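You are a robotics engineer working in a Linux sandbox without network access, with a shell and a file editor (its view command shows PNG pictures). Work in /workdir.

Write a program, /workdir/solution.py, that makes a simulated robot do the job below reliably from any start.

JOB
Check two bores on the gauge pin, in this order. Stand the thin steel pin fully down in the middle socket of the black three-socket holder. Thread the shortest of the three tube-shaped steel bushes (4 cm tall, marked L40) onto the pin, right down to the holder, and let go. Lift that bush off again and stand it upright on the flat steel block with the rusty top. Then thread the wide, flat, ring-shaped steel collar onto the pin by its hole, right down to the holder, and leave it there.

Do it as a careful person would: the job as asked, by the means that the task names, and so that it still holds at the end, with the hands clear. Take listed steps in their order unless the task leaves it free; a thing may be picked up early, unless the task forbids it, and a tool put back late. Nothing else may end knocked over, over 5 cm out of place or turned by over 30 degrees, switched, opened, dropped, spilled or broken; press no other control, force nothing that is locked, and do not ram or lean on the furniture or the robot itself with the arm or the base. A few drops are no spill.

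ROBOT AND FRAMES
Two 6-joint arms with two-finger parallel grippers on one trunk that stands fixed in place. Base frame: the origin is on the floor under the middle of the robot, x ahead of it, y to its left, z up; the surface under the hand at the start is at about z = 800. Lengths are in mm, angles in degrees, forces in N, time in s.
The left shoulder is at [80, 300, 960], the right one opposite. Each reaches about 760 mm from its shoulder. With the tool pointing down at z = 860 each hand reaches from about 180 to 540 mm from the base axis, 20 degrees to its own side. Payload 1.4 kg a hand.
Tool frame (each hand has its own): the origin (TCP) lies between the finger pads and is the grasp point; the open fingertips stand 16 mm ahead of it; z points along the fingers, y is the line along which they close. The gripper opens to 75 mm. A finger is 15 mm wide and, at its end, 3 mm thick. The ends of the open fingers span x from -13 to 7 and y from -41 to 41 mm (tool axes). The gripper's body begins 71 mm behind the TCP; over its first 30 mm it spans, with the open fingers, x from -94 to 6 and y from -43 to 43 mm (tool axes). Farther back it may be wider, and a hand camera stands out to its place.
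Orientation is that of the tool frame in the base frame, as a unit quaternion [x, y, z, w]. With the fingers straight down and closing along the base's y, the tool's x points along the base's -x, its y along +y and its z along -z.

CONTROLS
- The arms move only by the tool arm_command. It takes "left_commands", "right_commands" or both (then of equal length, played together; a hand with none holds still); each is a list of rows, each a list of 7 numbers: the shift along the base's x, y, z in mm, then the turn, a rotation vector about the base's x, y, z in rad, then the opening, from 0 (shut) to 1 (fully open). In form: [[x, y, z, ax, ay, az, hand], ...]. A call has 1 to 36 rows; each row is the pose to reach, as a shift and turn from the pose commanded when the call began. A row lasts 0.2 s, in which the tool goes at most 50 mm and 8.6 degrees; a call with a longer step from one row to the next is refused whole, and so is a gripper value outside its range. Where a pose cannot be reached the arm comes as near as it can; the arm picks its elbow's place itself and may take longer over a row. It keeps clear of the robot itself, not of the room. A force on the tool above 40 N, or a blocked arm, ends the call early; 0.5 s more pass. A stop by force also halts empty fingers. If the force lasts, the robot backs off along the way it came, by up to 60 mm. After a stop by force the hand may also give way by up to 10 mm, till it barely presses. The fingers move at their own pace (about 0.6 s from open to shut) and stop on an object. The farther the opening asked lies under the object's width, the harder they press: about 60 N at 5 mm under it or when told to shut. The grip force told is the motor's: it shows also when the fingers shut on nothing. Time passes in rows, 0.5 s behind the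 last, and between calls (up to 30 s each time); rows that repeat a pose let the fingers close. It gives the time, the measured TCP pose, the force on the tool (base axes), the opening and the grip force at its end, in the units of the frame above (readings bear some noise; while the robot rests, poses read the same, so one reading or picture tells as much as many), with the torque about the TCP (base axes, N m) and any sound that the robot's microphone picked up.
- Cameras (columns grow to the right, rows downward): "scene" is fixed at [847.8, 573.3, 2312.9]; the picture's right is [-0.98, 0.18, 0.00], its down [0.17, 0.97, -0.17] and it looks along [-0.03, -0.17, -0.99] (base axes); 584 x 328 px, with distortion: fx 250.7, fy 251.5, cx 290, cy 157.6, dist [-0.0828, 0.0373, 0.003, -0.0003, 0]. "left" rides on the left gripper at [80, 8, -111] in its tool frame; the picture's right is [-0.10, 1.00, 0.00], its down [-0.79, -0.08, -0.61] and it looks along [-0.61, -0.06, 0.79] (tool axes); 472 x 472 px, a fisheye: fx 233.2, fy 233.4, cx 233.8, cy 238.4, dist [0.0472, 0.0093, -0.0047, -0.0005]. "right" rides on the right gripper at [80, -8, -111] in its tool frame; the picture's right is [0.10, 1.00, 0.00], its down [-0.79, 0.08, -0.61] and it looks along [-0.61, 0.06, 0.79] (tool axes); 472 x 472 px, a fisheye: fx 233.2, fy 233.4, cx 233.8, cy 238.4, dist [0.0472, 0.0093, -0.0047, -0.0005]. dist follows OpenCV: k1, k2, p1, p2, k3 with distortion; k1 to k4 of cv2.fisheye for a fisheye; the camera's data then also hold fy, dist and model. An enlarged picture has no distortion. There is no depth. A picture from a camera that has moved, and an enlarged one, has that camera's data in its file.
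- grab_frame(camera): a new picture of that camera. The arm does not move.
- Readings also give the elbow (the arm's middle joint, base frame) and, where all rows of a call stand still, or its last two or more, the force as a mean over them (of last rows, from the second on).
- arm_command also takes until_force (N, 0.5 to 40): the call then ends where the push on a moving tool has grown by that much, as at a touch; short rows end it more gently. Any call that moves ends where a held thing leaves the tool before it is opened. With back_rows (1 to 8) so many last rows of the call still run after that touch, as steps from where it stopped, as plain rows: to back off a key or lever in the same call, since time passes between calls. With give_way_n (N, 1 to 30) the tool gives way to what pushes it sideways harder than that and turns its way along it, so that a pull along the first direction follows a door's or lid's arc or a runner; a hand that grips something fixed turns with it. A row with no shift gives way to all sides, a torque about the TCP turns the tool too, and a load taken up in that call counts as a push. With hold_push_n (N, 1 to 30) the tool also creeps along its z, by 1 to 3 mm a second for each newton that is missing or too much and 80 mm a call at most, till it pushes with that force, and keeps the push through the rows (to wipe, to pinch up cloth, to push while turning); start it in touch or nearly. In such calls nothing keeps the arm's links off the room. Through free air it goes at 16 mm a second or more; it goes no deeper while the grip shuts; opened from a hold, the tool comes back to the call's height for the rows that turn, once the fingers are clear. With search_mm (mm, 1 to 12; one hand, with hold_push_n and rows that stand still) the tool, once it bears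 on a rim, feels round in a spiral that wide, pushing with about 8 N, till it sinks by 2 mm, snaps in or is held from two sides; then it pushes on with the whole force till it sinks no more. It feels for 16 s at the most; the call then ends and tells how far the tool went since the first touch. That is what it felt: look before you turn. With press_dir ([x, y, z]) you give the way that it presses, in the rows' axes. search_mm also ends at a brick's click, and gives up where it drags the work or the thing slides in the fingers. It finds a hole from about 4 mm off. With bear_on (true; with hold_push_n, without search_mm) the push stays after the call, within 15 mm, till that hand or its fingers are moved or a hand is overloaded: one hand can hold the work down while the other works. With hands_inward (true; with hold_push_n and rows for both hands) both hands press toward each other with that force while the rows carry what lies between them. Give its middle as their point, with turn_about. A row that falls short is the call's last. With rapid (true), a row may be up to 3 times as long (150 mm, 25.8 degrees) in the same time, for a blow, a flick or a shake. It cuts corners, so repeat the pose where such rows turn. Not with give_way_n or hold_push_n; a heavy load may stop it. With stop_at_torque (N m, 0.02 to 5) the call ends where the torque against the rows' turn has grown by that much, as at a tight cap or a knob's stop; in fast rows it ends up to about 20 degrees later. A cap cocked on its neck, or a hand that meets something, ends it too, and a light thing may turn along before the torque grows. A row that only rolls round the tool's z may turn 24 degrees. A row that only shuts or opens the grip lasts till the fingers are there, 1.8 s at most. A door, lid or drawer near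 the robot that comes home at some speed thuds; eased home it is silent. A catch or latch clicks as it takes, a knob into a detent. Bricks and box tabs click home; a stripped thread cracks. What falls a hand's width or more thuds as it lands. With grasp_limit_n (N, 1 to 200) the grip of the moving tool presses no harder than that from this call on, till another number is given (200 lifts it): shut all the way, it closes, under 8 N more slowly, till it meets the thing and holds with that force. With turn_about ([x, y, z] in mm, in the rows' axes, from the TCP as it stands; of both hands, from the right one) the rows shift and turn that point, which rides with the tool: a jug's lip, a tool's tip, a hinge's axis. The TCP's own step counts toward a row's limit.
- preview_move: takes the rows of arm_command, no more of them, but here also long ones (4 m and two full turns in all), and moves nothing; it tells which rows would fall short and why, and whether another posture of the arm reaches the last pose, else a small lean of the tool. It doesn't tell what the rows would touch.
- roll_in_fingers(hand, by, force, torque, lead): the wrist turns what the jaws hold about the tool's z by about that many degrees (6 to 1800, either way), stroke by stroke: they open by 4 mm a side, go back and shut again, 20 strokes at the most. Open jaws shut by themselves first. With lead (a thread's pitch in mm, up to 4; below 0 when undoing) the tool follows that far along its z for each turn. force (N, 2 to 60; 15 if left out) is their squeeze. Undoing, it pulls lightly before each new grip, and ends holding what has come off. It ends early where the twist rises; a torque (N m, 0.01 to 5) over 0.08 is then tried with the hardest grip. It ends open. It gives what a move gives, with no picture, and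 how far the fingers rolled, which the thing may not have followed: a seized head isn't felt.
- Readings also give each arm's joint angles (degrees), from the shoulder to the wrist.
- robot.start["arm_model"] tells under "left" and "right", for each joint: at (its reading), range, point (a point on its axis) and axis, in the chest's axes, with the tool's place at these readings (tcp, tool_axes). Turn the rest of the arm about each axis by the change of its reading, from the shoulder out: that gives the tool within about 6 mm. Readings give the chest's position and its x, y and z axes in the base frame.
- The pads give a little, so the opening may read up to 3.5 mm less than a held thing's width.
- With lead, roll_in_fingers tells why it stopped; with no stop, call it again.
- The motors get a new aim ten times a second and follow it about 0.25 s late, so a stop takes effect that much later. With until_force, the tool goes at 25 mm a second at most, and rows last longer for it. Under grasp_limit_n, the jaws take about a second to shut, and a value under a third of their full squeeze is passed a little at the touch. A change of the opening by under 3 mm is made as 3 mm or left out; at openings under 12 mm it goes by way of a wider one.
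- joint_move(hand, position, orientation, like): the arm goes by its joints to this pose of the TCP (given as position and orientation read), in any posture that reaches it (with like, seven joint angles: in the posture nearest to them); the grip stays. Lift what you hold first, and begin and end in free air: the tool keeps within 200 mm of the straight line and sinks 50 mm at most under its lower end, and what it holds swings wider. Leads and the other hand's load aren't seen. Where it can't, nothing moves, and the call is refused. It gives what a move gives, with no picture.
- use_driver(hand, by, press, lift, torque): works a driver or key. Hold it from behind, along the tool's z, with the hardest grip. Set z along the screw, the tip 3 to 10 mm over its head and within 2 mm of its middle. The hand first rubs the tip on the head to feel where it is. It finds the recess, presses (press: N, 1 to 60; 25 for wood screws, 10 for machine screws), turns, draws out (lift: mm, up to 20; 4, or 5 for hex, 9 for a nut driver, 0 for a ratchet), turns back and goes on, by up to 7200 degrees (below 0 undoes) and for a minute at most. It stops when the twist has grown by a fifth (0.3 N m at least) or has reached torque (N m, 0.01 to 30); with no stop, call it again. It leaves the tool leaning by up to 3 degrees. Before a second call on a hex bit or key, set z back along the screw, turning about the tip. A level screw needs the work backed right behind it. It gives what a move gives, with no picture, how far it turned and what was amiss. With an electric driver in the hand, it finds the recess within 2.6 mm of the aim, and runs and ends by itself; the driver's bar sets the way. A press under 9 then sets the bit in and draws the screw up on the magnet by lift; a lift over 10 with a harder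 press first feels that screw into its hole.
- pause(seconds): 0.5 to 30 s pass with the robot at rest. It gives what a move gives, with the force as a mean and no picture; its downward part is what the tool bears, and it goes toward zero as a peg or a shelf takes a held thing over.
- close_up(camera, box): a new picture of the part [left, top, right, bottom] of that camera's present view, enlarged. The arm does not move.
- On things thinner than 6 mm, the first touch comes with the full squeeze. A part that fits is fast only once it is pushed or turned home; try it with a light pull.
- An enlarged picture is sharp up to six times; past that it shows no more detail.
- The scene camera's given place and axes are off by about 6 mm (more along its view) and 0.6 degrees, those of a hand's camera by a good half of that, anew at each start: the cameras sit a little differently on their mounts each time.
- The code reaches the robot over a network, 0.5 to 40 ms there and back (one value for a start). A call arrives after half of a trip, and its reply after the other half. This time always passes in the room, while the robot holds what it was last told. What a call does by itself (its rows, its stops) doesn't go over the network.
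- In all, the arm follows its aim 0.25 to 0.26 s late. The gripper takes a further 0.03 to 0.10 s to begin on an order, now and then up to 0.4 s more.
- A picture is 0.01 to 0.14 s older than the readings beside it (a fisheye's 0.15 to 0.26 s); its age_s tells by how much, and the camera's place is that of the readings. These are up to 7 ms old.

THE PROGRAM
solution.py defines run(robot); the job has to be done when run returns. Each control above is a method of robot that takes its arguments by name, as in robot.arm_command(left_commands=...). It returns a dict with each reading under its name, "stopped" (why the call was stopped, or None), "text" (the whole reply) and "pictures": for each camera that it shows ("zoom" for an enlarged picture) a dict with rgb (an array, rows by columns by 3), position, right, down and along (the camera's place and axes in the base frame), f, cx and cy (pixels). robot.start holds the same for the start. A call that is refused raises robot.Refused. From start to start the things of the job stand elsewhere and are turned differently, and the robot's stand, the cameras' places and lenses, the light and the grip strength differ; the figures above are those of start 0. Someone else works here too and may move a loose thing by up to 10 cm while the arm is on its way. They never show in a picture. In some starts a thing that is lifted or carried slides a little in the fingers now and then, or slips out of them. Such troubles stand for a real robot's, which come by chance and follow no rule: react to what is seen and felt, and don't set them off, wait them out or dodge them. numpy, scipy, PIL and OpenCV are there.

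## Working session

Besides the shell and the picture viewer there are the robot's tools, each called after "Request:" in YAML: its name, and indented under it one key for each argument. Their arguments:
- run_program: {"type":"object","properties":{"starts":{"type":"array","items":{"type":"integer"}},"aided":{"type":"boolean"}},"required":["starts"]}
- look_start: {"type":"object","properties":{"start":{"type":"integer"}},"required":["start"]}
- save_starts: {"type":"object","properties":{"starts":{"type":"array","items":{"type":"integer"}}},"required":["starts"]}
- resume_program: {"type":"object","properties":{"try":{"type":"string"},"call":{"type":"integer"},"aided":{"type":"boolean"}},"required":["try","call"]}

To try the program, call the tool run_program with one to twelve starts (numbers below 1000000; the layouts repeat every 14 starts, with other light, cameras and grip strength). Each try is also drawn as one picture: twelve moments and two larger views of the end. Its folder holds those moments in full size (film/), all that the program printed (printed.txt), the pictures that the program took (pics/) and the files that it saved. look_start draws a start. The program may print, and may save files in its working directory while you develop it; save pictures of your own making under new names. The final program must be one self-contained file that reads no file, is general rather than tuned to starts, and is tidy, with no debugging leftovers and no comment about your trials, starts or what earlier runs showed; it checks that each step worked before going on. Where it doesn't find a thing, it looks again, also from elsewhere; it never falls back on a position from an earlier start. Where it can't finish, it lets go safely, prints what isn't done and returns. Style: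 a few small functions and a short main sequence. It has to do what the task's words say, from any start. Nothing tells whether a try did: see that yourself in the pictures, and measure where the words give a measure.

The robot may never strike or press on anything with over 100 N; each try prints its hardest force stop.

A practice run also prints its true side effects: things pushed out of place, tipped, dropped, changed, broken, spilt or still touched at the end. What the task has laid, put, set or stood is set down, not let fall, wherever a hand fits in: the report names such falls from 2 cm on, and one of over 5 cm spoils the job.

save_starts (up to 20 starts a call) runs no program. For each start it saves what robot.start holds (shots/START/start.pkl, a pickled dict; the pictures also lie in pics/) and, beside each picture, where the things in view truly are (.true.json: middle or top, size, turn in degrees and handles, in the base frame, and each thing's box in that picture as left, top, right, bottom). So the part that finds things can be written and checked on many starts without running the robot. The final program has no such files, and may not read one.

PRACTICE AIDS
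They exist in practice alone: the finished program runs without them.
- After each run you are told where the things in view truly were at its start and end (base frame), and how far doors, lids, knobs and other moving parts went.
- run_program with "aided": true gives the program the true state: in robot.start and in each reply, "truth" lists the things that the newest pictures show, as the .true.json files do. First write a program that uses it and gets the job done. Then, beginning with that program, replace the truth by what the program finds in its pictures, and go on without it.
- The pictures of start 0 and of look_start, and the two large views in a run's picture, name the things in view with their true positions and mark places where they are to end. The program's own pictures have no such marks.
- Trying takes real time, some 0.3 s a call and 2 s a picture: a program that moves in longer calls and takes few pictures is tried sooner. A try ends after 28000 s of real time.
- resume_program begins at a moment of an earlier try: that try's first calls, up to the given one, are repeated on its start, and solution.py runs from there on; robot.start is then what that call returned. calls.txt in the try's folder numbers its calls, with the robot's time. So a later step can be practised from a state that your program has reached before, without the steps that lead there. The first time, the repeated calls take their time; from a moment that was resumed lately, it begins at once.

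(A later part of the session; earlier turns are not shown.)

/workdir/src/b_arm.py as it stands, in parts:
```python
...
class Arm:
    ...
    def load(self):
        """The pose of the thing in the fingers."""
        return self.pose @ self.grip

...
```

```bash
cd /workdir && cat > tmp/t64.py <<'E'
import pickle,glob,numpy as np,re,os,sys
from scipy.spatial.transform import Rotation as R
np.set_printoptions(precision=0,suppress=True)
al=[]
for d in sorted(glob.glob('/workdir/runs/03[0349]_start*')):
    log=pickle.load(open(d+'/log.pkl','rb')); aim={s:np.array(log[0][2][s+'_position']) for s in ('left','right')}; big=[]
    rot={s:R.from_quat(log[0][2][s+'_orientation']) for s in aim}
    for i,(name,a,r) in enumerate(log):
        for s in aim:
            if name=='arm_command' and s+'_commands' in a:
                aim[s]=aim[s]+a[s+'_commands'][-1][:3]; rot[s]=R.from_rotvec(a[s+'_commands'][-1][3:6])*rot[s]
                if r['stopped']: aim[s]=np.array(r[s+'_position']); rot[s]=R.from_quat(r[s+'_orientation'])
                sl=aim[s]-r[s+'_position']; tw=np.degrees((rot[s]*R.from_quat(r[s+'_orientation']).inv()).magnitude()); al.append((np.linalg.norm(sl),tw))
                if np.linalg.norm(sl)>35: big.append('%d:%s%.0f'%(i,str(sl).replace('.','').replace('  ',' '),tw))
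    if big: print(d[-11:],len(big),*big[:3],'...',*big[-2:])
print(np.percentile(al,[50,80,90,95,99],axis=0).T)
E
python tmp/t64.py | cut -c1-200; awk '{n=substr($1,2)+0; if(n>=160&&n<=196) print}' runs/030_start66/notes.txt | grep -v -E "total|look" | cut -c1-140
```

```text
030_start66 4 181:[-20 -16 -38]8 183:[-23 -20 -47]9 185:[-27 -23 -57]11 ... 185:[-27 -23 -57]11 187:[-27 -25 -66]12
030_start67 70 79:[-33 43 67]6 85:[-26 34 60]8 87:[-27 32 60]8 ... 436:[-56 77 117]13 437:[-56 77 117]13
033_start75 13 180:[ 31 -24 -7]4 185:[ 30 -24 -9]3 189:[ 29 -23 -6]3 ... 247:[ 32 -21 -2]3 248:[ 33 -20 -1]3
033_start76 1 148:[ 9 12 32]6 ... 148:[ 9 12 32]6
039_start22 17 169:[10 -4 39]8 172:[10 -4 39]8 206:[-68 99 26]14 ... 235:[-77 101  8]10 236:[-78 104 -0]9
039_start26 71 304:[ 37 -0 -23]56 306:[ 52  1 -55]67 307:[ 72  2 -79]76 ... 576:[ -960 -1326  178]147 577:[ -960 -1326  177]148
/039_start3 97 176:[16 7 81]4 179:[-391 -358 207]67 184:[-339 -424 269]70 ... 433:[-2280 -2426  193]152 434:[-2277 -2430  195]151
/039_start4 3 583:[ 39 30 -12]92 592:[ 39 30 -14]92 593:[34 28 -7]91 ... 592:[ 39 30 -14]92 593:[34 28 -7]91
039_start43 6 70:[-27  5 -35]8 71:[-39  7 -46]11 73:[-47 10 -59]14 ... 75:[-66 23 -82]20 76:[-74 30 -90]22
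[[   6.   13.   25.  144. 1806.]
 [   1.    3.   13.   70.  151.]]
[160 181s] wider block 0.59 0.60 d[ 1.7  1.7 -7. ] r[-0.7  0.8  0. ]
[160 181s] lower [-15.93 -12.17  84.31] [ 2.69 -3.93] [-6.7 -3.  -2.9]
[162 186s] wider block 0.51 0.59 d[-1.  -1.1 -5.2] r[ 0.3 -0.4  0. ]
[162 186s] lower [ 0.83 -2.87 72.52] [ 0.75 -1.31] [-6.  -3.6 -5.1]
[164 189s] wider block 0.60 0.60 d[0.  0.  0.2] r[ 0.1 -0.2  0. ]
[164 189s] lower [ 6.41  3.63 66.42] [2.19 0.01] [ 1.4 -0.3 -1.7]
[166 191s] wider block 0.47 0.61 d[ 8.9  8.6 -3.4] r[-3.7  3.6 -0.3]
[166 191s] lower [-6.93 -4.16 36.51] [ 3.12 -2.8 ] [-1.6 -2.  -3.3]
[168 194s] lower [ 0.12 -0.38 38.08] [ 1.26 -2.76] [ 1.3  0.2 -1.4]
[170 195s] wider block 0.57 0.60 d[ 1.7  1.6 -0.1] r[-0.2  0.2 -0. ]
[170 195s] lower [ 2.38  2.21 37.04] [ 1.3 -2.3] [5.  3.6 0. ]
[172 198s] wider block 0.56 0.56 d[-0.3 -0.4 -0.7] r[-0.9  1.  -0.1]
[172 198s] lower [-9.39 -5.48 29.83] [ 3.33 -2.03] [ 6.3  4.1 -1.9]
[174 200s] wider block 0.55 0.56 d[-1.3 -1.3 -0.4] r[-0.7  0.7 -0.1]
[174 200s] lower [ 2.44  3.99 27.73] [ 2.2  -2.88] [-1.4 -1.   1.7]
[176 203s] wider block 0.53 0.55 d[ 1.1  1.1 -0.3] r[-0.3  0.3 -0.1]
[176 203s] lower [ 6.74  7.63 34.46] [-1.59 -1.83] [3.3 2.3 2.7]
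[178 206s] wider block 0.57 0.58 d[ 1.6  1.5 -0.2] r[-0.3  0.3 -0. ]
[178 206s] lower [ 7.8   5.08 33.63] [-0.71 -3.56] [-0.3 -0.5  3. ]
[180 208s] wider block 0.55 0.57 d[ 3.   3.  -0.4] r[-0.5  0.5 -0.1]
[180 208s] lower [ 6.79  3.97 36.62] [-0.02 -2.76] [-2.9 -2.8  3.9]
[182 211s] wider block 0.52 0.56 d[3.9 4.  1.5] r[-1.4 -1.9  0.2]
[182 211s] lower [ 3.08  5.61 46.34] [-1.46 -2.18] [1.2 1.7 6.1]
[184 214s] wider block 0.56 0.58 d[3.6 3.6 0.1] r[ 0.1 -0.1  0. ]
[184 214s] lower [ 5.73  3.5  45.67] [ 0.27 -2.11] [-3.7 -1.4  7.9]
[186 216s] wider block 0.56 0.58 d[ 2.6 -0.1 -1.7] r[-2.3 -1.6 -0.2]
[186 216s] lower [-1.36  2.53 55.06] [-1.16 -1.16] [-0.4  1.1 10.8]
[188 219s] wider block 0.58 0.58 d[ 4.7  2.2 -3.4] r[-0.7  0.3 -0.4]
[188 219s] lower [ 8.79  4.06 50.21] [ 0.27 -0.44] [-5.6  0.6 12.5]
[188 219s] TROUBLE the bush L40 doesn't go down on the block
[193 225s] grip 0.76 d[0.1 0.2 0.1] r[ 0.7 -0.9 -1.1]
[196 229s] spot block 0.78 d[ 0.8 10.   0.9] r[-1.1 -1.7  3.6]
```

```bash
cd /workdir && ls && wc -l src/*.py && cat src/b_arm.py
```

```text
__pycache__
build.py
dev.py
ed.py
lib.py
notes.txt
pics
runs
shots
solution.py
src
start0
tmp
vis.py
  427 src/a_vision.py
  198 src/b_arm.py
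  242 src/c_bench.py
  321 src/d_steps.py
 1188 total


# -------------------------------------------------------------------- arms

def tool_axes(yaw, pitch):
    """Fingers down, leaning outward by pitch, heading along yaw (degrees)."""
    return Rotation.from_euler("yz", [180 - pitch, yaw], degrees=True).as_matrix()


def hand_points(gap):
    """Points on the fingers (gap mm apart), the body and the camera, in tool axes."""
    y = gap / 2
    rims = [[(6.5, y + 22, -50), (6.5, y + 7, -9), (6.5, y + 3, 16), (-6.5, y + 3, 16),
             (-36, y + 12, -25), (-90, y + 22, -45), (-94, 0, -71)],
            [(6.5, y, 16), (-6.5, y, 16), (-36, y, -25), (-90, y, -45)],
            [(60, 28, -95), (100, 28, -95), (100, 0, -95)],
            [(100, 28, -95), (100, 28, -130), (100, 0, -130)]]
    points = np.vstack([line(p, q)[::4, :3] for rim in rims for p, q in zip(rim, rim[1:])])
    return np.vstack([points, points * [1, -1, 1]])


OPEN_HAND = hand_points(75)


def by_ends(grip):
    return abs(grip[1, 2]) > 0.7


def width_in(shape, grip):
    """A thing's width between the fingers."""
    return shape.height if by_ends(grip) else 2 * shape.radius


def gap_for(shape, grip, cramped=False):
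    return min(75, width_in(shape, grip) + (10 if cramped else 24))


def aloft(hand, grip):
    """The pose above the hand's in which hand and load clear everything on the table."""
    lowest = min(carry(hand, OPEN_HAND)[:, 2].min(), (hand @ grip)[2, 3])
    return moved(hand, UP * max(0, SAFE - lowest))


class Chain:
    """An arm's kinematics, for many poses at once."""

    def __init__(self, start, side):
        model, chest = start["arm_model"][side], np.array(start["chest position"])
        self.free = np.ptp(model["range"], axis=1) > 0
        self.home, self.limits = (np.radians(model[key])[self.free] for key in ("at", "range"))
        self.points = np.array(model["point"])[self.free] + chest
        self.axes = np.array(model["axis"])[self.free]
        self.tool = pose(model["tcp"] + chest, np.transpose(model["tool_axes"]))

    def forward(self, joints):
        """Tool positions, rotations and Jacobians (a radian counts as 200 mm)."""
        rotation, shift = np.tile(np.eye(3), (len(joints), 1, 1)), np.zeros((len(joints), 3))
        axes, points = [], []
        for axis, point, angles in zip(self.axes, self.points, (joints - self.home).T):
            axes.append(rotation @ axis)
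            points.append(rotation @ point + shift)
            rotation = rotation @ turn(np.outer(angles, axis))
            shift = points[-1] - rotation @ point
        tip = rotation @ self.tool[:3, 3] + shift
        jacobian = np.dstack([np.c_[np.cross(a, tip - p), 200 * a] for a, p in zip(axes, points)])
        return tip, rotation @ self.tool[:3, :3], jacobian

    def strain(self, positions, rotations):
        """A cost per pose: near 0 if it is easy to reach, large if out of reach."""
        joints = np.tile(self.home, (len(positions), 1))
        for _ in range(25):
            tip, rotation, jacobian = self.forward(joints)
            twist = Rotation.from_matrix(rotations @ rotation.swapaxes(1, 2)).as_rotvec()
            miss, back = np.c_[positions - tip, 200 * twist], jacobian.swapaxes(1, 2)
            step = np.linalg.solve(back @ jacobian + 100 * np.eye(6), back @ miss[..., None])[..., 0]
            step /= np.maximum(1, abs(step).max(1, keepdims=True) / 0.4)
            joints = np.clip(joints + step, *self.limits.T)
        room = np.degrees(abs(joints[..., None] - self.limits).min(2))
        wanted = np.array([10, 10, 65, 20, 20, 15])
        return 2 * norm(miss, axis=1) + 15 * (np.maximum(0, 1 - room / wanted) ** 2).sum(1)


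class Arm:
    """An arm whose pose is its reading, corrected by what its camera last saw."""

    def __init__(self, robot, side):
        self.robot, self.side, self.reply = robot, side, robot.start
        self.sign = 1 if side == "left" else -1
        self.chain, self.lens = Chain(robot.start, side), robot.start["pictures"][side]
        self.offset, self.lean = np.zeros(3), np.eye(3)
        self.mount = inv(self.pose) @ camera_pose(self.lens)
        self.gap, self.held, self.grip = 75, None, None
        self.failures = 0  # how often in this step it did not get at the thing

    def read(self, name):
        return np.array(self.reply[f"{self.side}_{name}"])

    @property
    def pose(self):
        rotation = Rotation.from_quat(self.read("orientation")).as_matrix()
        return pose(self.read("position") + self.offset, self.lean @ rotation)

    @property
    def load(self):
        """The pose of the thing in the fingers."""
        return self.pose @ self.grip

    def holds(self):
        """Whether the fingers stand as far apart as the thing in them is wide."""
        return abs(self.read("gripper_width") + 1 - width_in(self.held, self.grip)) < 3

    def correct(self, seen, true):
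        """Take in that what was seen at one pose truly is at another."""
        fix, before = true @ inv(seen), self.pose[:3, 3]
        self.offset = self.offset + carry(fix, before) - before
        self.lean = fix[:3, :3] @ self.lean
        note("total", self.offset, np.degrees(turn_between(np.eye(4), self.lean)), quiet=norm(turn_between(np.eye(4), self.lean)) < 0.1)
        if self.lean[2, 2] < np.cos(np.radians(12)):
            raise Trouble(f"the {self.side} camera's pictures don't agree with the arm's readings")

    def strain(self, goals):
        return self.chain.strain(goals[:, :3, 3] - self.offset, self.lean.T @ goals[:, :3, :3])

    def follow(self, *goals, step=40):
        """Move along straight lines through the goals, by up to step mm a row."""
        start, rows = self.pose, [np.zeros(6)]
        for goal in goals:
            last, end = rows[-1], np.r_[goal[:3, 3] - start[:3, 3], turn_between(start, goal)]
            count = int(max(norm((end - last)[:3]) / step, norm((end - last)[3:]) / 0.12)) + 1
            rows += list(np.linspace(last, end, count + 1)[1:])
        commands = [[*map(float, row), self.gap / 75] for row in rows[1:] + rows[-1:]]
        self.reply = self.robot.arm_command(**{f"{self.side}_commands": commands})
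        if self.reply["stopped"]:
            raise Trouble(f"the {self.side} arm was stopped: {self.reply['stopped']}")

    def reach(self, goal, step=10):
        """Move to a goal and make up for the lag of the soft joints; a vain push is taken back."""
        for _ in range(4):
            push, twist = (goal - self.pose)[:3, 3], turn_between(self.pose, goal)
            self.follow(goal, step=step)
            miss = norm((goal - self.pose)[:3, 3])
            if miss > max(7, 0.8 * norm(push)) and norm(push) > 7:
                note("vain", push, miss)
                return self.follow(moved(self.pose, -push, -twist), step=step)
            if miss < 1.2:
                break

    def jaws(self, gap):
        self.gap = gap
        self.follow(self.pose)

    def aloft(self, goal):
        return aloft(goal, self.grip if self.held else np.eye(4))

    def heading(self, point):
        """The direction from the shoulder to a point."""
        return np.arctan2(*(point - self.chain.points[0])[1::-1])

    def rest(self):
        for _ in range(5):
            before = self.read("position")
            self.reply = self.robot.pause(seconds=0.5)
            if norm(self.read("position") - before) < 1:
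                break

    def travel(self, goal):
        """Go over the things to above a goal; a wide turn goes by way of an easy posture."""
        if norm(turn_between(self.pose, goal)) > 1.9:
            way = (self.pose + goal)[:3, 3] / 2
            easy = pose(way, tool_axes(np.degrees(self.heading(way)), 25))
            self.follow(self.aloft(self.pose), moved(self.aloft(easy), 20 * UP), step=30)
        self.follow(self.aloft(self.pose), self.aloft(goal), step=30)
        self.rest()

    def park(self):
        """Clear the fixed camera's view; a load stays over the table."""
        x, y = (350, 340) if self.held else (230, 400)
        self.travel(pose([x, y * self.sign, 960], tool_axes(30 * self.sign, 0)))

    def view(self, things, margin):
        """An enlarged picture of the things and of margin mm around them."""
        camera = self.pose @ self.mount
        local = np.vstack([carry(inv(camera) @ where, shape.edges((inv(where) @ camera)[:3, 3])[:, :3])
                           for shape, where in things])
        aside = norm(local[:, :2], axis=1, keepdims=True) + 1e-6
        pixels = self.lens["f"] * np.arctan2(aside, local[:, 2:]) * local[:, :2] / aside
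        pixels += [self.lens["cx"], self.lens["cy"]]
        half = np.ptp(pixels, axis=0).max() / 2 + self.lens["f"] * margin / norm(local, axis=1).mean()
        half = np.clip(half, 40, 130)
        middle = np.clip((pixels.min(0) + pixels.max(0)) / 2, half + 10, len(self.lens["rgb"]) - half - 10)
        return View(zoom(self.robot, self.side, middle - half, middle + half), camera)

    def calibrate(self):
        """Find how the camera truly sits on the hand, from the fingers in its picture."""
        view = self.view([(Fingers(), self.pose)], 3)
        quality, fingers = view.find(Fingers(), self.pose, (5, 0.5), 8)
        if quality > FOUND:
            self.mount = inv(fingers) @ view.camera
```

```bash
cd /workdir && cat src/c_bench.py
```

```text
# --------------------------------------------------------------- the bench

class Bench:
    """Where the things are, and the two arms."""

    def __init__(self, robot):
        self.robot = robot
        self.arms = [Arm(robot, "left"), Arm(robot, "right")]
        self.places = {}  # things on the table: their poses
        self.seats = {}  # things on a base: the base and the height over its foot
        self.others = []  # further bushes and the stub's neck, as obstacles
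        self.misses = []  # finds that proved wrong
        self.before = None  # the scene before the present step
        self.vacant = {}  # where things were first taken from the table
        self.refuge = None  # where the held thing can be left

    def where(self, shape):
        if shape not in self.seats:
            return self.places[shape]
        base, height = self.seats[shape]
        return moved(self.places[base], UP * height)

    def obstacles(self, but):
        return self.others + [(shape, self.where(shape))
                              for shape in {*self.places, *self.seats} - {but}]

    def forget(self, shape):
        self.places.pop(shape, None)
        self.seats.pop(shape, None)

    def views(self, scene):
        """The fixed camera's view, then the free hands' views from place after place."""
        yield scene, (10, 2)
        for arm in (arm for arm in self.arms if not arm.held):
            for x, y in ((380, 240), (450, 220), (450, 50), (380, 30)):
                arm.travel(pose([x, y * arm.sign, 980], tool_axes(-10 * arm.sign, 20)))
                yield arm.view([(BLOCK, upright(x + 20, y * arm.sign))], 100), (15, 4)
            arm.park()

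    def survey(self, *wanted):
        """Find the things on the table anew, looking on until the wanted ones are there."""
        for arm in self.arms:
            arm.park()
        scene = scene_view(self.robot)
        busy = {*self.seats, *(arm.held for arm in self.arms)}
        wanted = {*wanted, *(base for base, _ in self.seats.values())} - busy
        finds = [(0.5, shape, where) for shape, where in self.places.items()]
        for tube in wanted & {PIN, BUSH} if self.before else ():
            finds += self.rated(tube, scene.scan_fallen(tube, (10, 2), self.before))
        self.before = self.before or scene
        for view, slack in self.views(scene):
            bushes = view.scan(BUSH, slack)
            finds += [(0, LONG_BUSH, where) for score, where in bushes if score > 0.5]
            for shape in {HOLDER, BLOCK, STUB, PIN, COLLAR, BUSH} - busy:
                finds += self.rated(shape, bushes if shape is BUSH else view.scan(shape, slack))
            self.sort_out(finds)
            for ring in wanted & {BUSH, COLLAR} if HOLDER in self.places else ():
                if scene.find(ring, moved(self.where(HOLDER), UP * HOLDER.height), (6, 1), 12, 20)[0] > 0.5:
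                    self.forget(ring)
                    self.seats[ring] = HOLDER, HOLDER.height
            note("survey", {s.name: w[:2, 3].round().tolist() + ["lying"] * int(lies(w)) for s, w in self.places.items()}, [w[:2, 3].round().tolist() for s, w in self.others], [s.name for s in self.seats], view=view, fits=self.places.items())
            if wanted <= {*self.places, *self.seats}:
                return
        raise Trouble("not found: " + ", ".join(shape.name for shape in wanted - {*self.places}))

    def rated(self, shape, finds):
        """The finds worth trying, rated down where they are far off or have proved wrong."""
        for score, where in finds:
            doubt = 0.15 * sum(other is shape and lies(at) == lies(where) and apart(at, where) < 35
                               for other, at in self.misses)
            if score > max(0.5, 0.4 + doubt):
                yield score - doubt - norm(where[:2, 3]) / 4000, shape, where

    def sort_out(self, finds):
        """Give each shape its best find that is clear of the others, the bases first."""
        self.places, self.others = {}, []
        for _, shape, where in sorted(finds, key=lambda find: (isinstance(find[1], Tube), -find[0])):
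            where = settled(shape, where)
            foot = np.r_[middle(shape, where)[:2], TABLE + 5]
            if shape in self.places or any(other.distance(carry(inv(at), foot)) < 8
                                           for other, at in [*self.places.items(), *self.others]):
                continue
            if shape is not LONG_BUSH:
                self.places[shape] = where
            if shape in (LONG_BUSH, STUB):
                self.others.append((LONG_BUSH, where))

    def best_pose(self, arm, shape, where, grip):
        """The cost and the hand's pose that best hold a round thing at a place."""
        hand, foot = where @ inv(grip), where[:3, 3]
        goals, asides = hand[None], 0
        if not lies(where):
            asides = np.radians(np.arange(-130, 131, 10))
            spins = arm.heading(foot) + asides - yaw_of(hand) + np.pi
            goals = np.array([swung(hand, foot, UP * spin) for spin in spins])
        cost = self.cost(arm, shape, goals, grip) + 2 * asides ** 2
        return cost.min(), goals[cost.argmin()]

    def cost(self, arm, shape, goals, grip):
        """How hard each pose of the hand is to reach, and how near it comes to other things."""
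        above = np.array([aloft(goal, grip) for goal in goals])
        cost = arm.strain(np.vstack([goals, above])).reshape(2, -1).max(0)
        body = OPEN_HAND[OPEN_HAND[:, 2] < -20]
        cost += [10 * np.exp((TABLE - carry(goal, body)[:, 2].min()) / 8) for goal in goals]
        wide, narrow = (self.room(shape, goals, gap_for(shape, grip, cramped)) for cramped in (False, True))
        return cost + 10 * np.exp(-np.maximum(wide, -2) / 5).sum(0) + 30 * np.clip(2 - narrow, 0, 10).sum(0)

    def room(self, shape, goals, gap):
        """The hand's distance from each other thing, in each of its poses."""
        points = hand_points(gap)
        points = np.array([carry(goal, points) for goal in goals])
        return np.array([other.distance(carry(inv(at), points)).min(1) for other, at in self.obstacles(shape)])

    def plan(self, shape, where, target):
        """The cost, arm and grip that best serve both to pick a thing and to put it."""
        options = []
        for arm, grip in product(self.arms, grips(shape, where, target)):
            costs = (self.best_pose(arm, shape, where, grip)[0],
                     self.best_pose(arm, shape, target, leaned(shape, grip, target))[0])
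            blind = 40 * by_ends(grip)  # the camera then sees neither of the tube's faces
            options.append((sum(costs) + abs(pitch_of(grip)) / 20 + blind + 8 * arm.failures, arm, grip))
        return min(options, key=lambda option: option[0])

    def rescue(self, shape, poses):
        """Which of a fallen thing's possible poses to go by, and where to take it.

        It is stood up if the hand can turn so far, else laid where that is easy.
        """
        handy = [upright(max(430, self.where(HOLDER)[0, 3]), y) for y in (250, -250)]
        spots = [self.roomy(shape, spot) for spot in (*self.vacant.values(), *handy)]
        options = [(self.plan(shape, where, spot)[0], where, spot)
                   for where, spot in product(filter(lies, poses), spots)]
        if all(option[0] > 35 for option in options):
            for spot, yaw in product(spots, np.radians(np.arange(0, 360, 20))):
                laid = lying(shape, *spot[:2, 3], yaw)
                onward = self.plan(shape, laid, spot)[0]
                options += [(onward + (self.plan(shape, where, laid)[0] if onward < 30 else 1000), where, laid)
                            for where in poses]
        return min(options, key=lambda option: option[0])[1:]

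    def roomy(self, shape, spot):
        """The place with the most room close to a spot, no nearer to the table's edge."""
        near = SPOTS[(norm(SPOTS - spot[:3, 3], axis=1) < 70) & (SPOTS[:, 0] > spot[0, 3] - 15)]
        room = np.min([other.distance(carry(inv(at), near)) for other, at in self.obstacles(shape)], axis=0)
        return pose(near[np.argmax(np.minimum(room, 90) - norm(near - spot[:3, 3], axis=1) / 4)])

    def landmark(self, shape):
        """What is easiest to make out at a thing: its base, a box that it lies against, or itself."""
        if shape in self.seats:
            return self.seats[shape][0]
        where = self.where(shape)
        for other, at in self.places.items() if lies(where) else ():
            if isinstance(other, Box) and other.distance(carry(inv(at), middle(shape, where))) < 50:
                return other
        return shape

    def spot(self, arm, shape):
        """A first, wide look at a thing after travelling there."""
        where = self.where(shape)
        view = arm.view([(shape, where)], 50)
        quality, seen = view.find(shape, where, (7, 3), 55, 160)
        if shape is HOLDER:
            about = upright(0, 0, np.pi, 0)
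            other = view.fit(shape, seen @ about, (3, 2))
            if other[0] > quality:
                (quality, seen), where = other, where @ about
        note("spot", shape.name, quality, view=view, fits=[(shape, seen)], diff=(where, seen))
        if quality < FOUND or abs(middle(shape, seen) - middle(shape, where))[2] > 25:
            self.misses.append((shape, self.places.pop(shape)))
            raise Trouble(f"the {shape.name} is not where it seemed to be")
        self.places[shape] = where if apart(where, seen) < 35 else settled(shape, seen)
        arm.correct(seen, stood(shape, self.where(shape), seen))

    def look(self, arm, shape, load=True):
        """Correct the arm's pose by a thing close by, and its grip by the thing it holds."""
        things = [(shape, self.where(shape))] + [(arm.held, arm.load) for _ in [0] if arm.held and load]
        view = arm.view(things, 8)
        seen = [track(view, s, where, wider=s is shape) for s, where in things]
        note("look", np.array([view.fit(s, w, (.1, .1))[0] for (s, _), w in zip(things, seen)]), view=view, fits=[(s, w) for (s, _), w in zip(things, seen)], diffs=[(a[1], b) for a, b in zip(things, seen)])
        if arm.held and load:
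            arm.grip = inv(arm.pose) @ seen[1]
        arm.correct(seen[0], stood(shape, things[0][1], seen[0]))


def grips(shape, where, target):
    """The poses that a thing may have in the fingers on its way to a target.

    A lying thing is taken with the fingertips: aslant to be stood up,
    across its middle or by its two ends to be laid elsewhere.
    One that is upside down is taken aslant to be laid on its side.
    """
    height, shy, rolls = GRIP_HEIGHT[shape], 0, [0]
    pitches = range(0, 56 if shape is BUSH else 46, 5)
    if lies(where):
        height, shy, pitches = shape.height * 2 / 3, 19.5 - shape.radius, (-50, -45)
        if lies(target):
            height, pitches, rolls = shape.height / 2, (-90, -75, -60, -45), (0, np.pi / 2)
    elif not stands(where):
        height, pitches = shape.height - height, (-135, -130)
    return [inv(pose(UP * (height + max(0, pitch - 46)), turn([roll, 0, 0]) @ tool_axes(0, pitch)) @ pose(-UP * shy))
            for pitch, roll in product(pitches, rolls)]


def pitch_of(grip):
    """How far the fingers lean outward when the thing in them is upright."""
    return np.degrees(np.copysign(np.arccos(np.clip(-grip[2, 2], -1, 1)), -grip[0, 2]))


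def leaned(shape, grip, target):
    """The grip to plan with, so that a thing comes to its target leaning where that helps.

    The pin enters its tight socket aslant; a bush that is put on the table
    drops flat by itself, which keeps a steep hand off the table.
    """
    if lies(target):
        lean = max(0, -120 - pitch_of(grip))
    elif target[2, 3] > TABLE:
        lean = 10 * (shape is PIN)
    else:
        lean = (np.clip(pitch_of(grip), -30, 40) - pitch_of(grip)) * (shape is BUSH)
    return moved(grip, 0, [0, np.radians(lean), 0])


def stood(shape, where, seen):
    """A thing's place, with a round thing turned as it was seen."""
    return pose(where[:3, 3], righted(seen, where[:3, 2])[:3, :3]) if isinstance(shape, Tube) else where


def track(view, shape, guess, wider):
    """A thing's pose near a guess; after a poor fit it may be sought more widely."""
    quality, seen = view.find(shape, guess, (3, 2), 10, 20)
    if wider and quality < 0.6:
        other = view.find(shape, guess, (7, 3), 15, 100)
        note("wider", shape.name, quality, other[0], diff=(seen, other[1]))
        if other[0] > quality + 0.08:
            quality, seen = other
    if quality < FOUND:
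        note("lost", shape.name, quality, view=view, fits=[(shape, seen)], diff=(guess, seen))
        raise Trouble(f"lost sight of the {shape.name}")
    return seen
```

```bash
cd /workdir && cat src/d_steps.py
```

```text
# ---------------------------------------------------------------- handling

def approach(bench, arm, shape, grip):
    """Bring the open fingers round a thing; returns the thing's pose for this grip."""
    arm.gap = gap_for(shape, grip)
    arm.travel(bench.best_pose(arm, shape, bench.where(shape), grip)[1])
    bench.spot(arm, bench.landmark(shape))
    where = bench.where(shape)
    _, goal = bench.best_pose(arm, shape, where, grip)
    arm.gap = gap_for(shape, grip, cramped=bench.room(shape, [goal], arm.gap).min() < 2)
    top = middle(shape, where)[2] + (shape.radius if lies(where) else shape.height / 2)
    arm.reach(moved(goal, UP * (top + 28 - goal[2, 3])))
    bench.look(arm, shape)
    for allowed in (20, 8, 5, 0):
        arm.reach(goal)
        bench.look(arm, shape)
        miss = norm(arm.pose[:3, 3] - goal[:3, 3])
        note("grasp error", arm.pose[:3, 3] - goal[:3, 3])
        if miss < 2.5:
            return goal @ grip
        if miss > allowed:
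            break
    arm.failures += 1
    raise Trouble(f"the fingers don't get round the {shape.name}")


def labelled_half(arm, where):
    """Look round the bush for its label: 0 if it is on the lower half, 1 on the upper, else None."""
    centre, pitches = middle(BUSH, where), np.arange(0, 51, 10)
    heading = np.degrees(arm.heading(centre))
    for roll in (0, 1.8, -1.8):
        goals = np.array([arm.aloft(pose(centre, tool_axes(heading, pitch)) @ upright(0, 0, roll, -100))
                          for pitch in pitches])
        cost = arm.strain(goals) + pitches / 10
        if cost.min() < 25:
            arm.travel(goals[cost.argmin()])
            view = arm.view([(BUSH, where)], 50)
            quality, seen = view.find(BUSH, where, (7, 3), 55, 160)
            ink = view.ink(BUSH, seen)
            note("round", arm.side, roll, pitches[cost.argmin()], cost.min(), quality, np.array(ink) * 100, view=view, fits=[(BUSH, seen)], diff=(where, seen))
            if quality > 0.5 and max(ink) > 2 * min(ink):
                return np.argmax(ink)
    return None


def possible_poses(bench, shape):
    """A thing's pose, or two if it lies and its ends can't be told apart.

    A bush that has been in the fingers may have turned over; its label belongs on its lower half.
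    """
    where = bench.where(shape)
    if shape in bench.seats or (lies(where) and where is bench.refuge):
        return [where]
    poses = [where, reverse(shape, where)]
    if shape is BUSH and shape in bench.vacant:
        for arm in sorted(bench.arms, key=lambda arm: -arm.sign * where[1, 3]):
            half = labelled_half(arm, where)
            arm.park()
            if half is not None:
                return [poses[half]]
    return poses if lies(where) else [where]


def pick(bench, shape, target):
    """Take a thing with the arm and grip that suit its target; returns the arm."""
    loose, poses = shape not in bench.seats, possible_poses(bench, shape)
    if not stands(poses[0]):
        bench.places[shape], target = bench.rescue(shape, poses)
        bench.refuge = target
    expected = bench.where(shape)
    cost, arm, grip = bench.plan(shape, expected, target)
    note("plan", shape.name, arm.side, cost, "pitch", pitch_of(grip), target[:3, 3].round(), lies(target))
    try:
        if cost > 100:
            raise Trouble(f"no hand gets at the {shape.name}")
        where = approach(bench, arm, shape, grip)
        if shape is BUSH and loose and stands(where) and is_longer(arm, where):
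            raise Trouble("this bush is one of the longer two")
        arm.held, arm.grip = shape, inv(arm.pose) @ where
        arm.jaws(0)
        note("width", arm.read("gripper_width"))
        if not arm.holds():
            raise Trouble(f"missed the {shape.name}")
    except Trouble:
        if shape in bench.places:
            bench.misses.append((shape, expected))
        raise
    finally:
        bench.forget(shape)
    if loose:
        bench.vacant.setdefault(shape, upright(*where[:2, 3]))
    if loose and stands(where):
        bench.refuge = upright(*where[:2, 3])
    if shape is BUSH:
        bench.misses += [(BUSH, at) for _, at in bench.others] * 4
    start = arm.pose
    for rise in () if loose else (4, 9, 15, 22, 30, 38):  # short steps keep the bore off the pin
        arm.follow(moved(start, UP * rise), step=5)
        note("rise", arm.pose[:3, 3] - start[:3, 3])
    arm.follow(arm.aloft(arm.pose), step=10)
    return arm


def is_longer(arm, where):
    """Whether the bush between the open fingers looks more like one of the longer two."""
    things = [(bush, moved(where, UP * (BUSH.height - bush.height))) for bush in BUSHES]
    view = arm.view(things, 5)
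    qualities = [view.fit(bush, at, (1, 1))[0] for bush, at in things]
    note("lengths", np.array(qualities), view=view, fits=things[:1])
    return max(qualities) > qualities[0] + 0.01


def check_grip(arm):
    """Find the held thing in the fingers, where it may have slid."""
    view = arm.view([(arm.held, arm.load)], 20)
    quality, seen = view.find(arm.held, arm.load, (4, 6), 18)
    note("grip", quality, view=view, fits=[(arm.held, seen)], diff=(arm.load, seen))
    if quality < FOUND:
        raise Trouble(f"can't see the {arm.held.name} in the fingers")
    arm.grip = inv(arm.pose) @ stood(arm.held, seen, arm.load)


def lower(bench, arm, base, foot, entry, room):
    """Lower the held thing's foot to a point in short steps, steering by sight.

    It passes the height of entry only within room mm of the middle.
    """
    for _ in range(30):
        bench.look(arm, base)
        height, aside, push = arm.load[2, 3], apart(arm.load, pose(foot)), arm.read("force")[2]
        note("lower", arm.load[:3, 3] - foot, np.degrees(arm.load[:2, 2]), arm.read("force"))
        if height - foot[2] < (5 if push > 6 else 2) and aside < room + 3:
            return
        if push > 12:
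            break
        if height < entry - 2:
            goal = max(height - 12, foot[2] - 1)
        elif aside < room:
            goal = max(height - 10, min(entry + 2, height - 4), foot[2] - 1)
        else:
            goal = min(height, max(height - 10, (height + entry + 4) / 2))
        grip = leaned(arm.held, arm.grip, pose(foot))
        arm.follow(pose([*foot[:2], goal], righted(arm.pose @ grip)[:3, :3]) @ inv(grip), step=5)
    raise Trouble(f"the {arm.held.name} doesn't go down on the {base.name}")


def dip(bench, arm, mouth, inward):
    """Slide the leaning pin's low edge along the socket's mouth till it catches."""
    offset = arm.offset  # it changes as far as the holder is dragged along
    for _ in range(14):
        miss = mouth - arm.load[:3, 3]
        short, height = miss @ inward, -miss[2]
        note("dip", np.array([short, miss @ arm.pose[:3, 1], height]), arm.read("force"))
        note("drag", arm.offset - offset)
        if height < -0.5 and short < 1 - height / 2:
            return
        if short < -0.8 or norm(arm.offset - offset) > 12:
            break
        ahead = min(2, 4 - short) if height < 1.5 else -short
        shift = miss * [1, 1, 0] + ahead * inward - UP * (height + 1 if height > 1.2 else 0.7)
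        arm.follow(moved(arm.pose, shift), step=2)
        bench.look(arm, HOLDER, load=False)
    raise Trouble("the pin doesn't catch in the socket")


def sink(bench, arm, mouth, floor):
    """Right the dipped pin about the socket's mouth and let it down."""
    for drop in (2, 3, 4, 5, 6, 6, 5, 4, 3):
        left = arm.load[2, 3] - floor
        if left < 1 or arm.load[2, 3] > mouth[2] + 1:
            break
        righting = turn_between(arm.load, righted(arm.load))
        righting /= max(1, norm(righting) / np.radians(4))
        shares = np.linspace(0, 1, int(norm(righting) / 0.025) + 2)[1:]
        arm.follow(*(moved(swung(arm.pose, mouth, righting * share), -UP * min(drop, left + 1) * share)
                     for share in shares), step=2)
        bench.look(arm, HOLDER, load=False)
        note("sink", arm.load[:3, 3] - mouth, np.degrees(arm.load[:2, 2]), arm.read("force"))
    if arm.load[2, 3] > mouth[2] - 10:
        raise Trouble("the pin doesn't go down its socket")


def let_go(arm):
    gap, arm.held = gap_for(arm.held, arm.grip), None
    arm.jaws(gap)
    arm.follow(arm.aloft(arm.pose), step=10)


def put(bench, arm, base, height):
    shape = arm.held
    check_grip(arm)
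    above = moved(bench.where(base), UP * height)
    arm.travel(bench.best_pose(arm, shape, above, leaned(shape, arm.grip, above))[1])
    bench.spot(arm, base)
    check_grip(arm)
    seat = bench.where(base)[:3, 3] + UP * height
    if shape is PIN:
        mouth, inward = seat + UP * (base.height - height), np.cross(UP, arm.pose[:3, 1])
        lower(bench, arm, base, mouth - 4.5 * inward + 0.7 * UP, mouth[2], 2.5)
        dip(bench, arm, mouth, inward)
        sink(bench, arm, mouth, seat[2])
    elif base is HOLDER:
        lower(bench, arm, base, seat, bench.where(PIN)[2, 3] + PIN.height, (shape.bore - PIN.radius) / 2)
    else:
        lower(bench, arm, base, seat, seat[2], 4)
    arm.follow(moved(arm.pose, UP * max(-5, seat[2] - 2 - arm.load[2, 3])), step=2)
    bench.seats[shape] = base, height
    let_go(arm)
    check_seat(bench, arm, shape)


def check_seat(bench, arm, shape):
    """See that a thing stands fully down where it was put."""
    base, height = bench.seats[shape]
    shown = Tube(shape.name, shape.tone, shape.radius, shape.bore, shape.height + height - base.height)
    for _ in range(3):
        view = arm.view([(base, bench.where(base)), (shape, bench.where(shape))], 20)
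        top = view.find(base, bench.where(base), (6, 3), 20)[1] @ pose(UP * base.height)
        quality, seen = view.find(shown, top, (3, 0.5), 15)
        note("seat", shape.name, quality, view=view, fits=[(shown, seen)], diff=(top, seen))
        x, y, z = (inv(top) @ seen)[:3, 3]
        if quality > 0.5 and abs(z) < 5 and np.hypot(x, y) < max(0, shape.bore - PIN.radius) + 5:
            return
        arm.follow(moved(arm.pose, 15 * UP))
        arm.rest()
    if quality > 0.5 and z > 0:
        bench.seats[shape] = base, height + z
    raise Trouble(f"the {shape.name} doesn't stand right on the {base.name}")


def recover(arm):
    """Get clear of the things after trouble, keeping hold of what is still in the fingers."""
    arm.offset, arm.lean = np.zeros(3), np.eye(3)
    arm.rest()
    if arm.held and not arm.holds():
        let_go(arm)
    else:
        arm.follow(arm.aloft(arm.pose), step=10)


def set_aside(bench, arm):
    """Leave the held thing on a free spot of the table, lowering it by feel."""
    shape, spot = arm.held, bench.refuge
    for look in (not by_ends(arm.grip), False):
        _, goal = bench.best_pose(arm, shape, spot, leaned(shape, arm.grip, spot))
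        arm.travel(goal)
        if look:
            check_grip(arm)
    arm.reach(moved(goal, 24 * UP))
    for _ in range(12):
        arm.follow(pose([*goal[:2, 3], arm.pose[2, 3] - 4], goal[:3, :3]), step=2)
        note("aside", arm.pose[:3, 3] - goal[:3, 3], np.degrees(arm.load[:2, 2]), arm.read("force"))
        if arm.read("force")[2] > 3.5:
            break
    bench.places[shape] = spot
    let_go(arm)


# ------------------------------------------------------------------ the job

def transfer(bench, shape, base, height):
    """Take a thing and stand it so high over a base's foot; a poor grip is changed on the table."""
    arm = next((arm for arm in bench.arms if arm.held), None)
    if not arm or base not in bench.places:
        bench.survey(shape, base)
    for _ in range(6):
        arm = arm or pick(bench, shape, moved(bench.where(base), UP * height))
        if -15 < pitch_of(arm.grip) < 62:
            return put(bench, arm, base, height)
        set_aside(bench, arm)
        arm.park()
        arm = None
    raise Trouble(f"no good grip on the {shape.name}")


def begin(bench):
    for arm in bench.arms:
        arm.park()
        arm.calibrate()


def finish(bench):
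    for arm in bench.arms:
        recover(arm)
        if arm.held:
            set_aside(bench, arm)
        arm.park()


def persist(bench, action, *arguments):
    """Try an action a few times, clearing up after trouble; tells whether it worked."""
    bench.before = None
    for arm in bench.arms:
        arm.failures = 0
    for attempt in range(10):
        try:
            for arm in bench.arms if attempt else ():
                recover(arm)
            action(bench, *arguments)
            return True
        except (Trouble, bench.robot.Refused) as trouble:
            print(f"Trouble: {trouble}")
            note("TROUBLE", trouble)
    return False


STEPS = [("stand the pin in the middle socket", PIN, HOLDER, 6),
         ("thread the L40 bush onto the pin", BUSH, HOLDER, HOLDER.height),
         ("stand that bush on the block", BUSH, BLOCK, BLOCK.height),
         ("thread the collar onto the pin", COLLAR, HOLDER, HOLDER.height)]


def run(robot):
    bench, steps = Bench(robot), list(STEPS)
    persist(bench, begin)
    while steps and persist(bench, transfer, *steps[0][1:]):
        steps.pop(0)
    persist(bench, finish)
    print("Not done: " + "; ".join(step[0] for step in steps) if steps else "Done.")
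```

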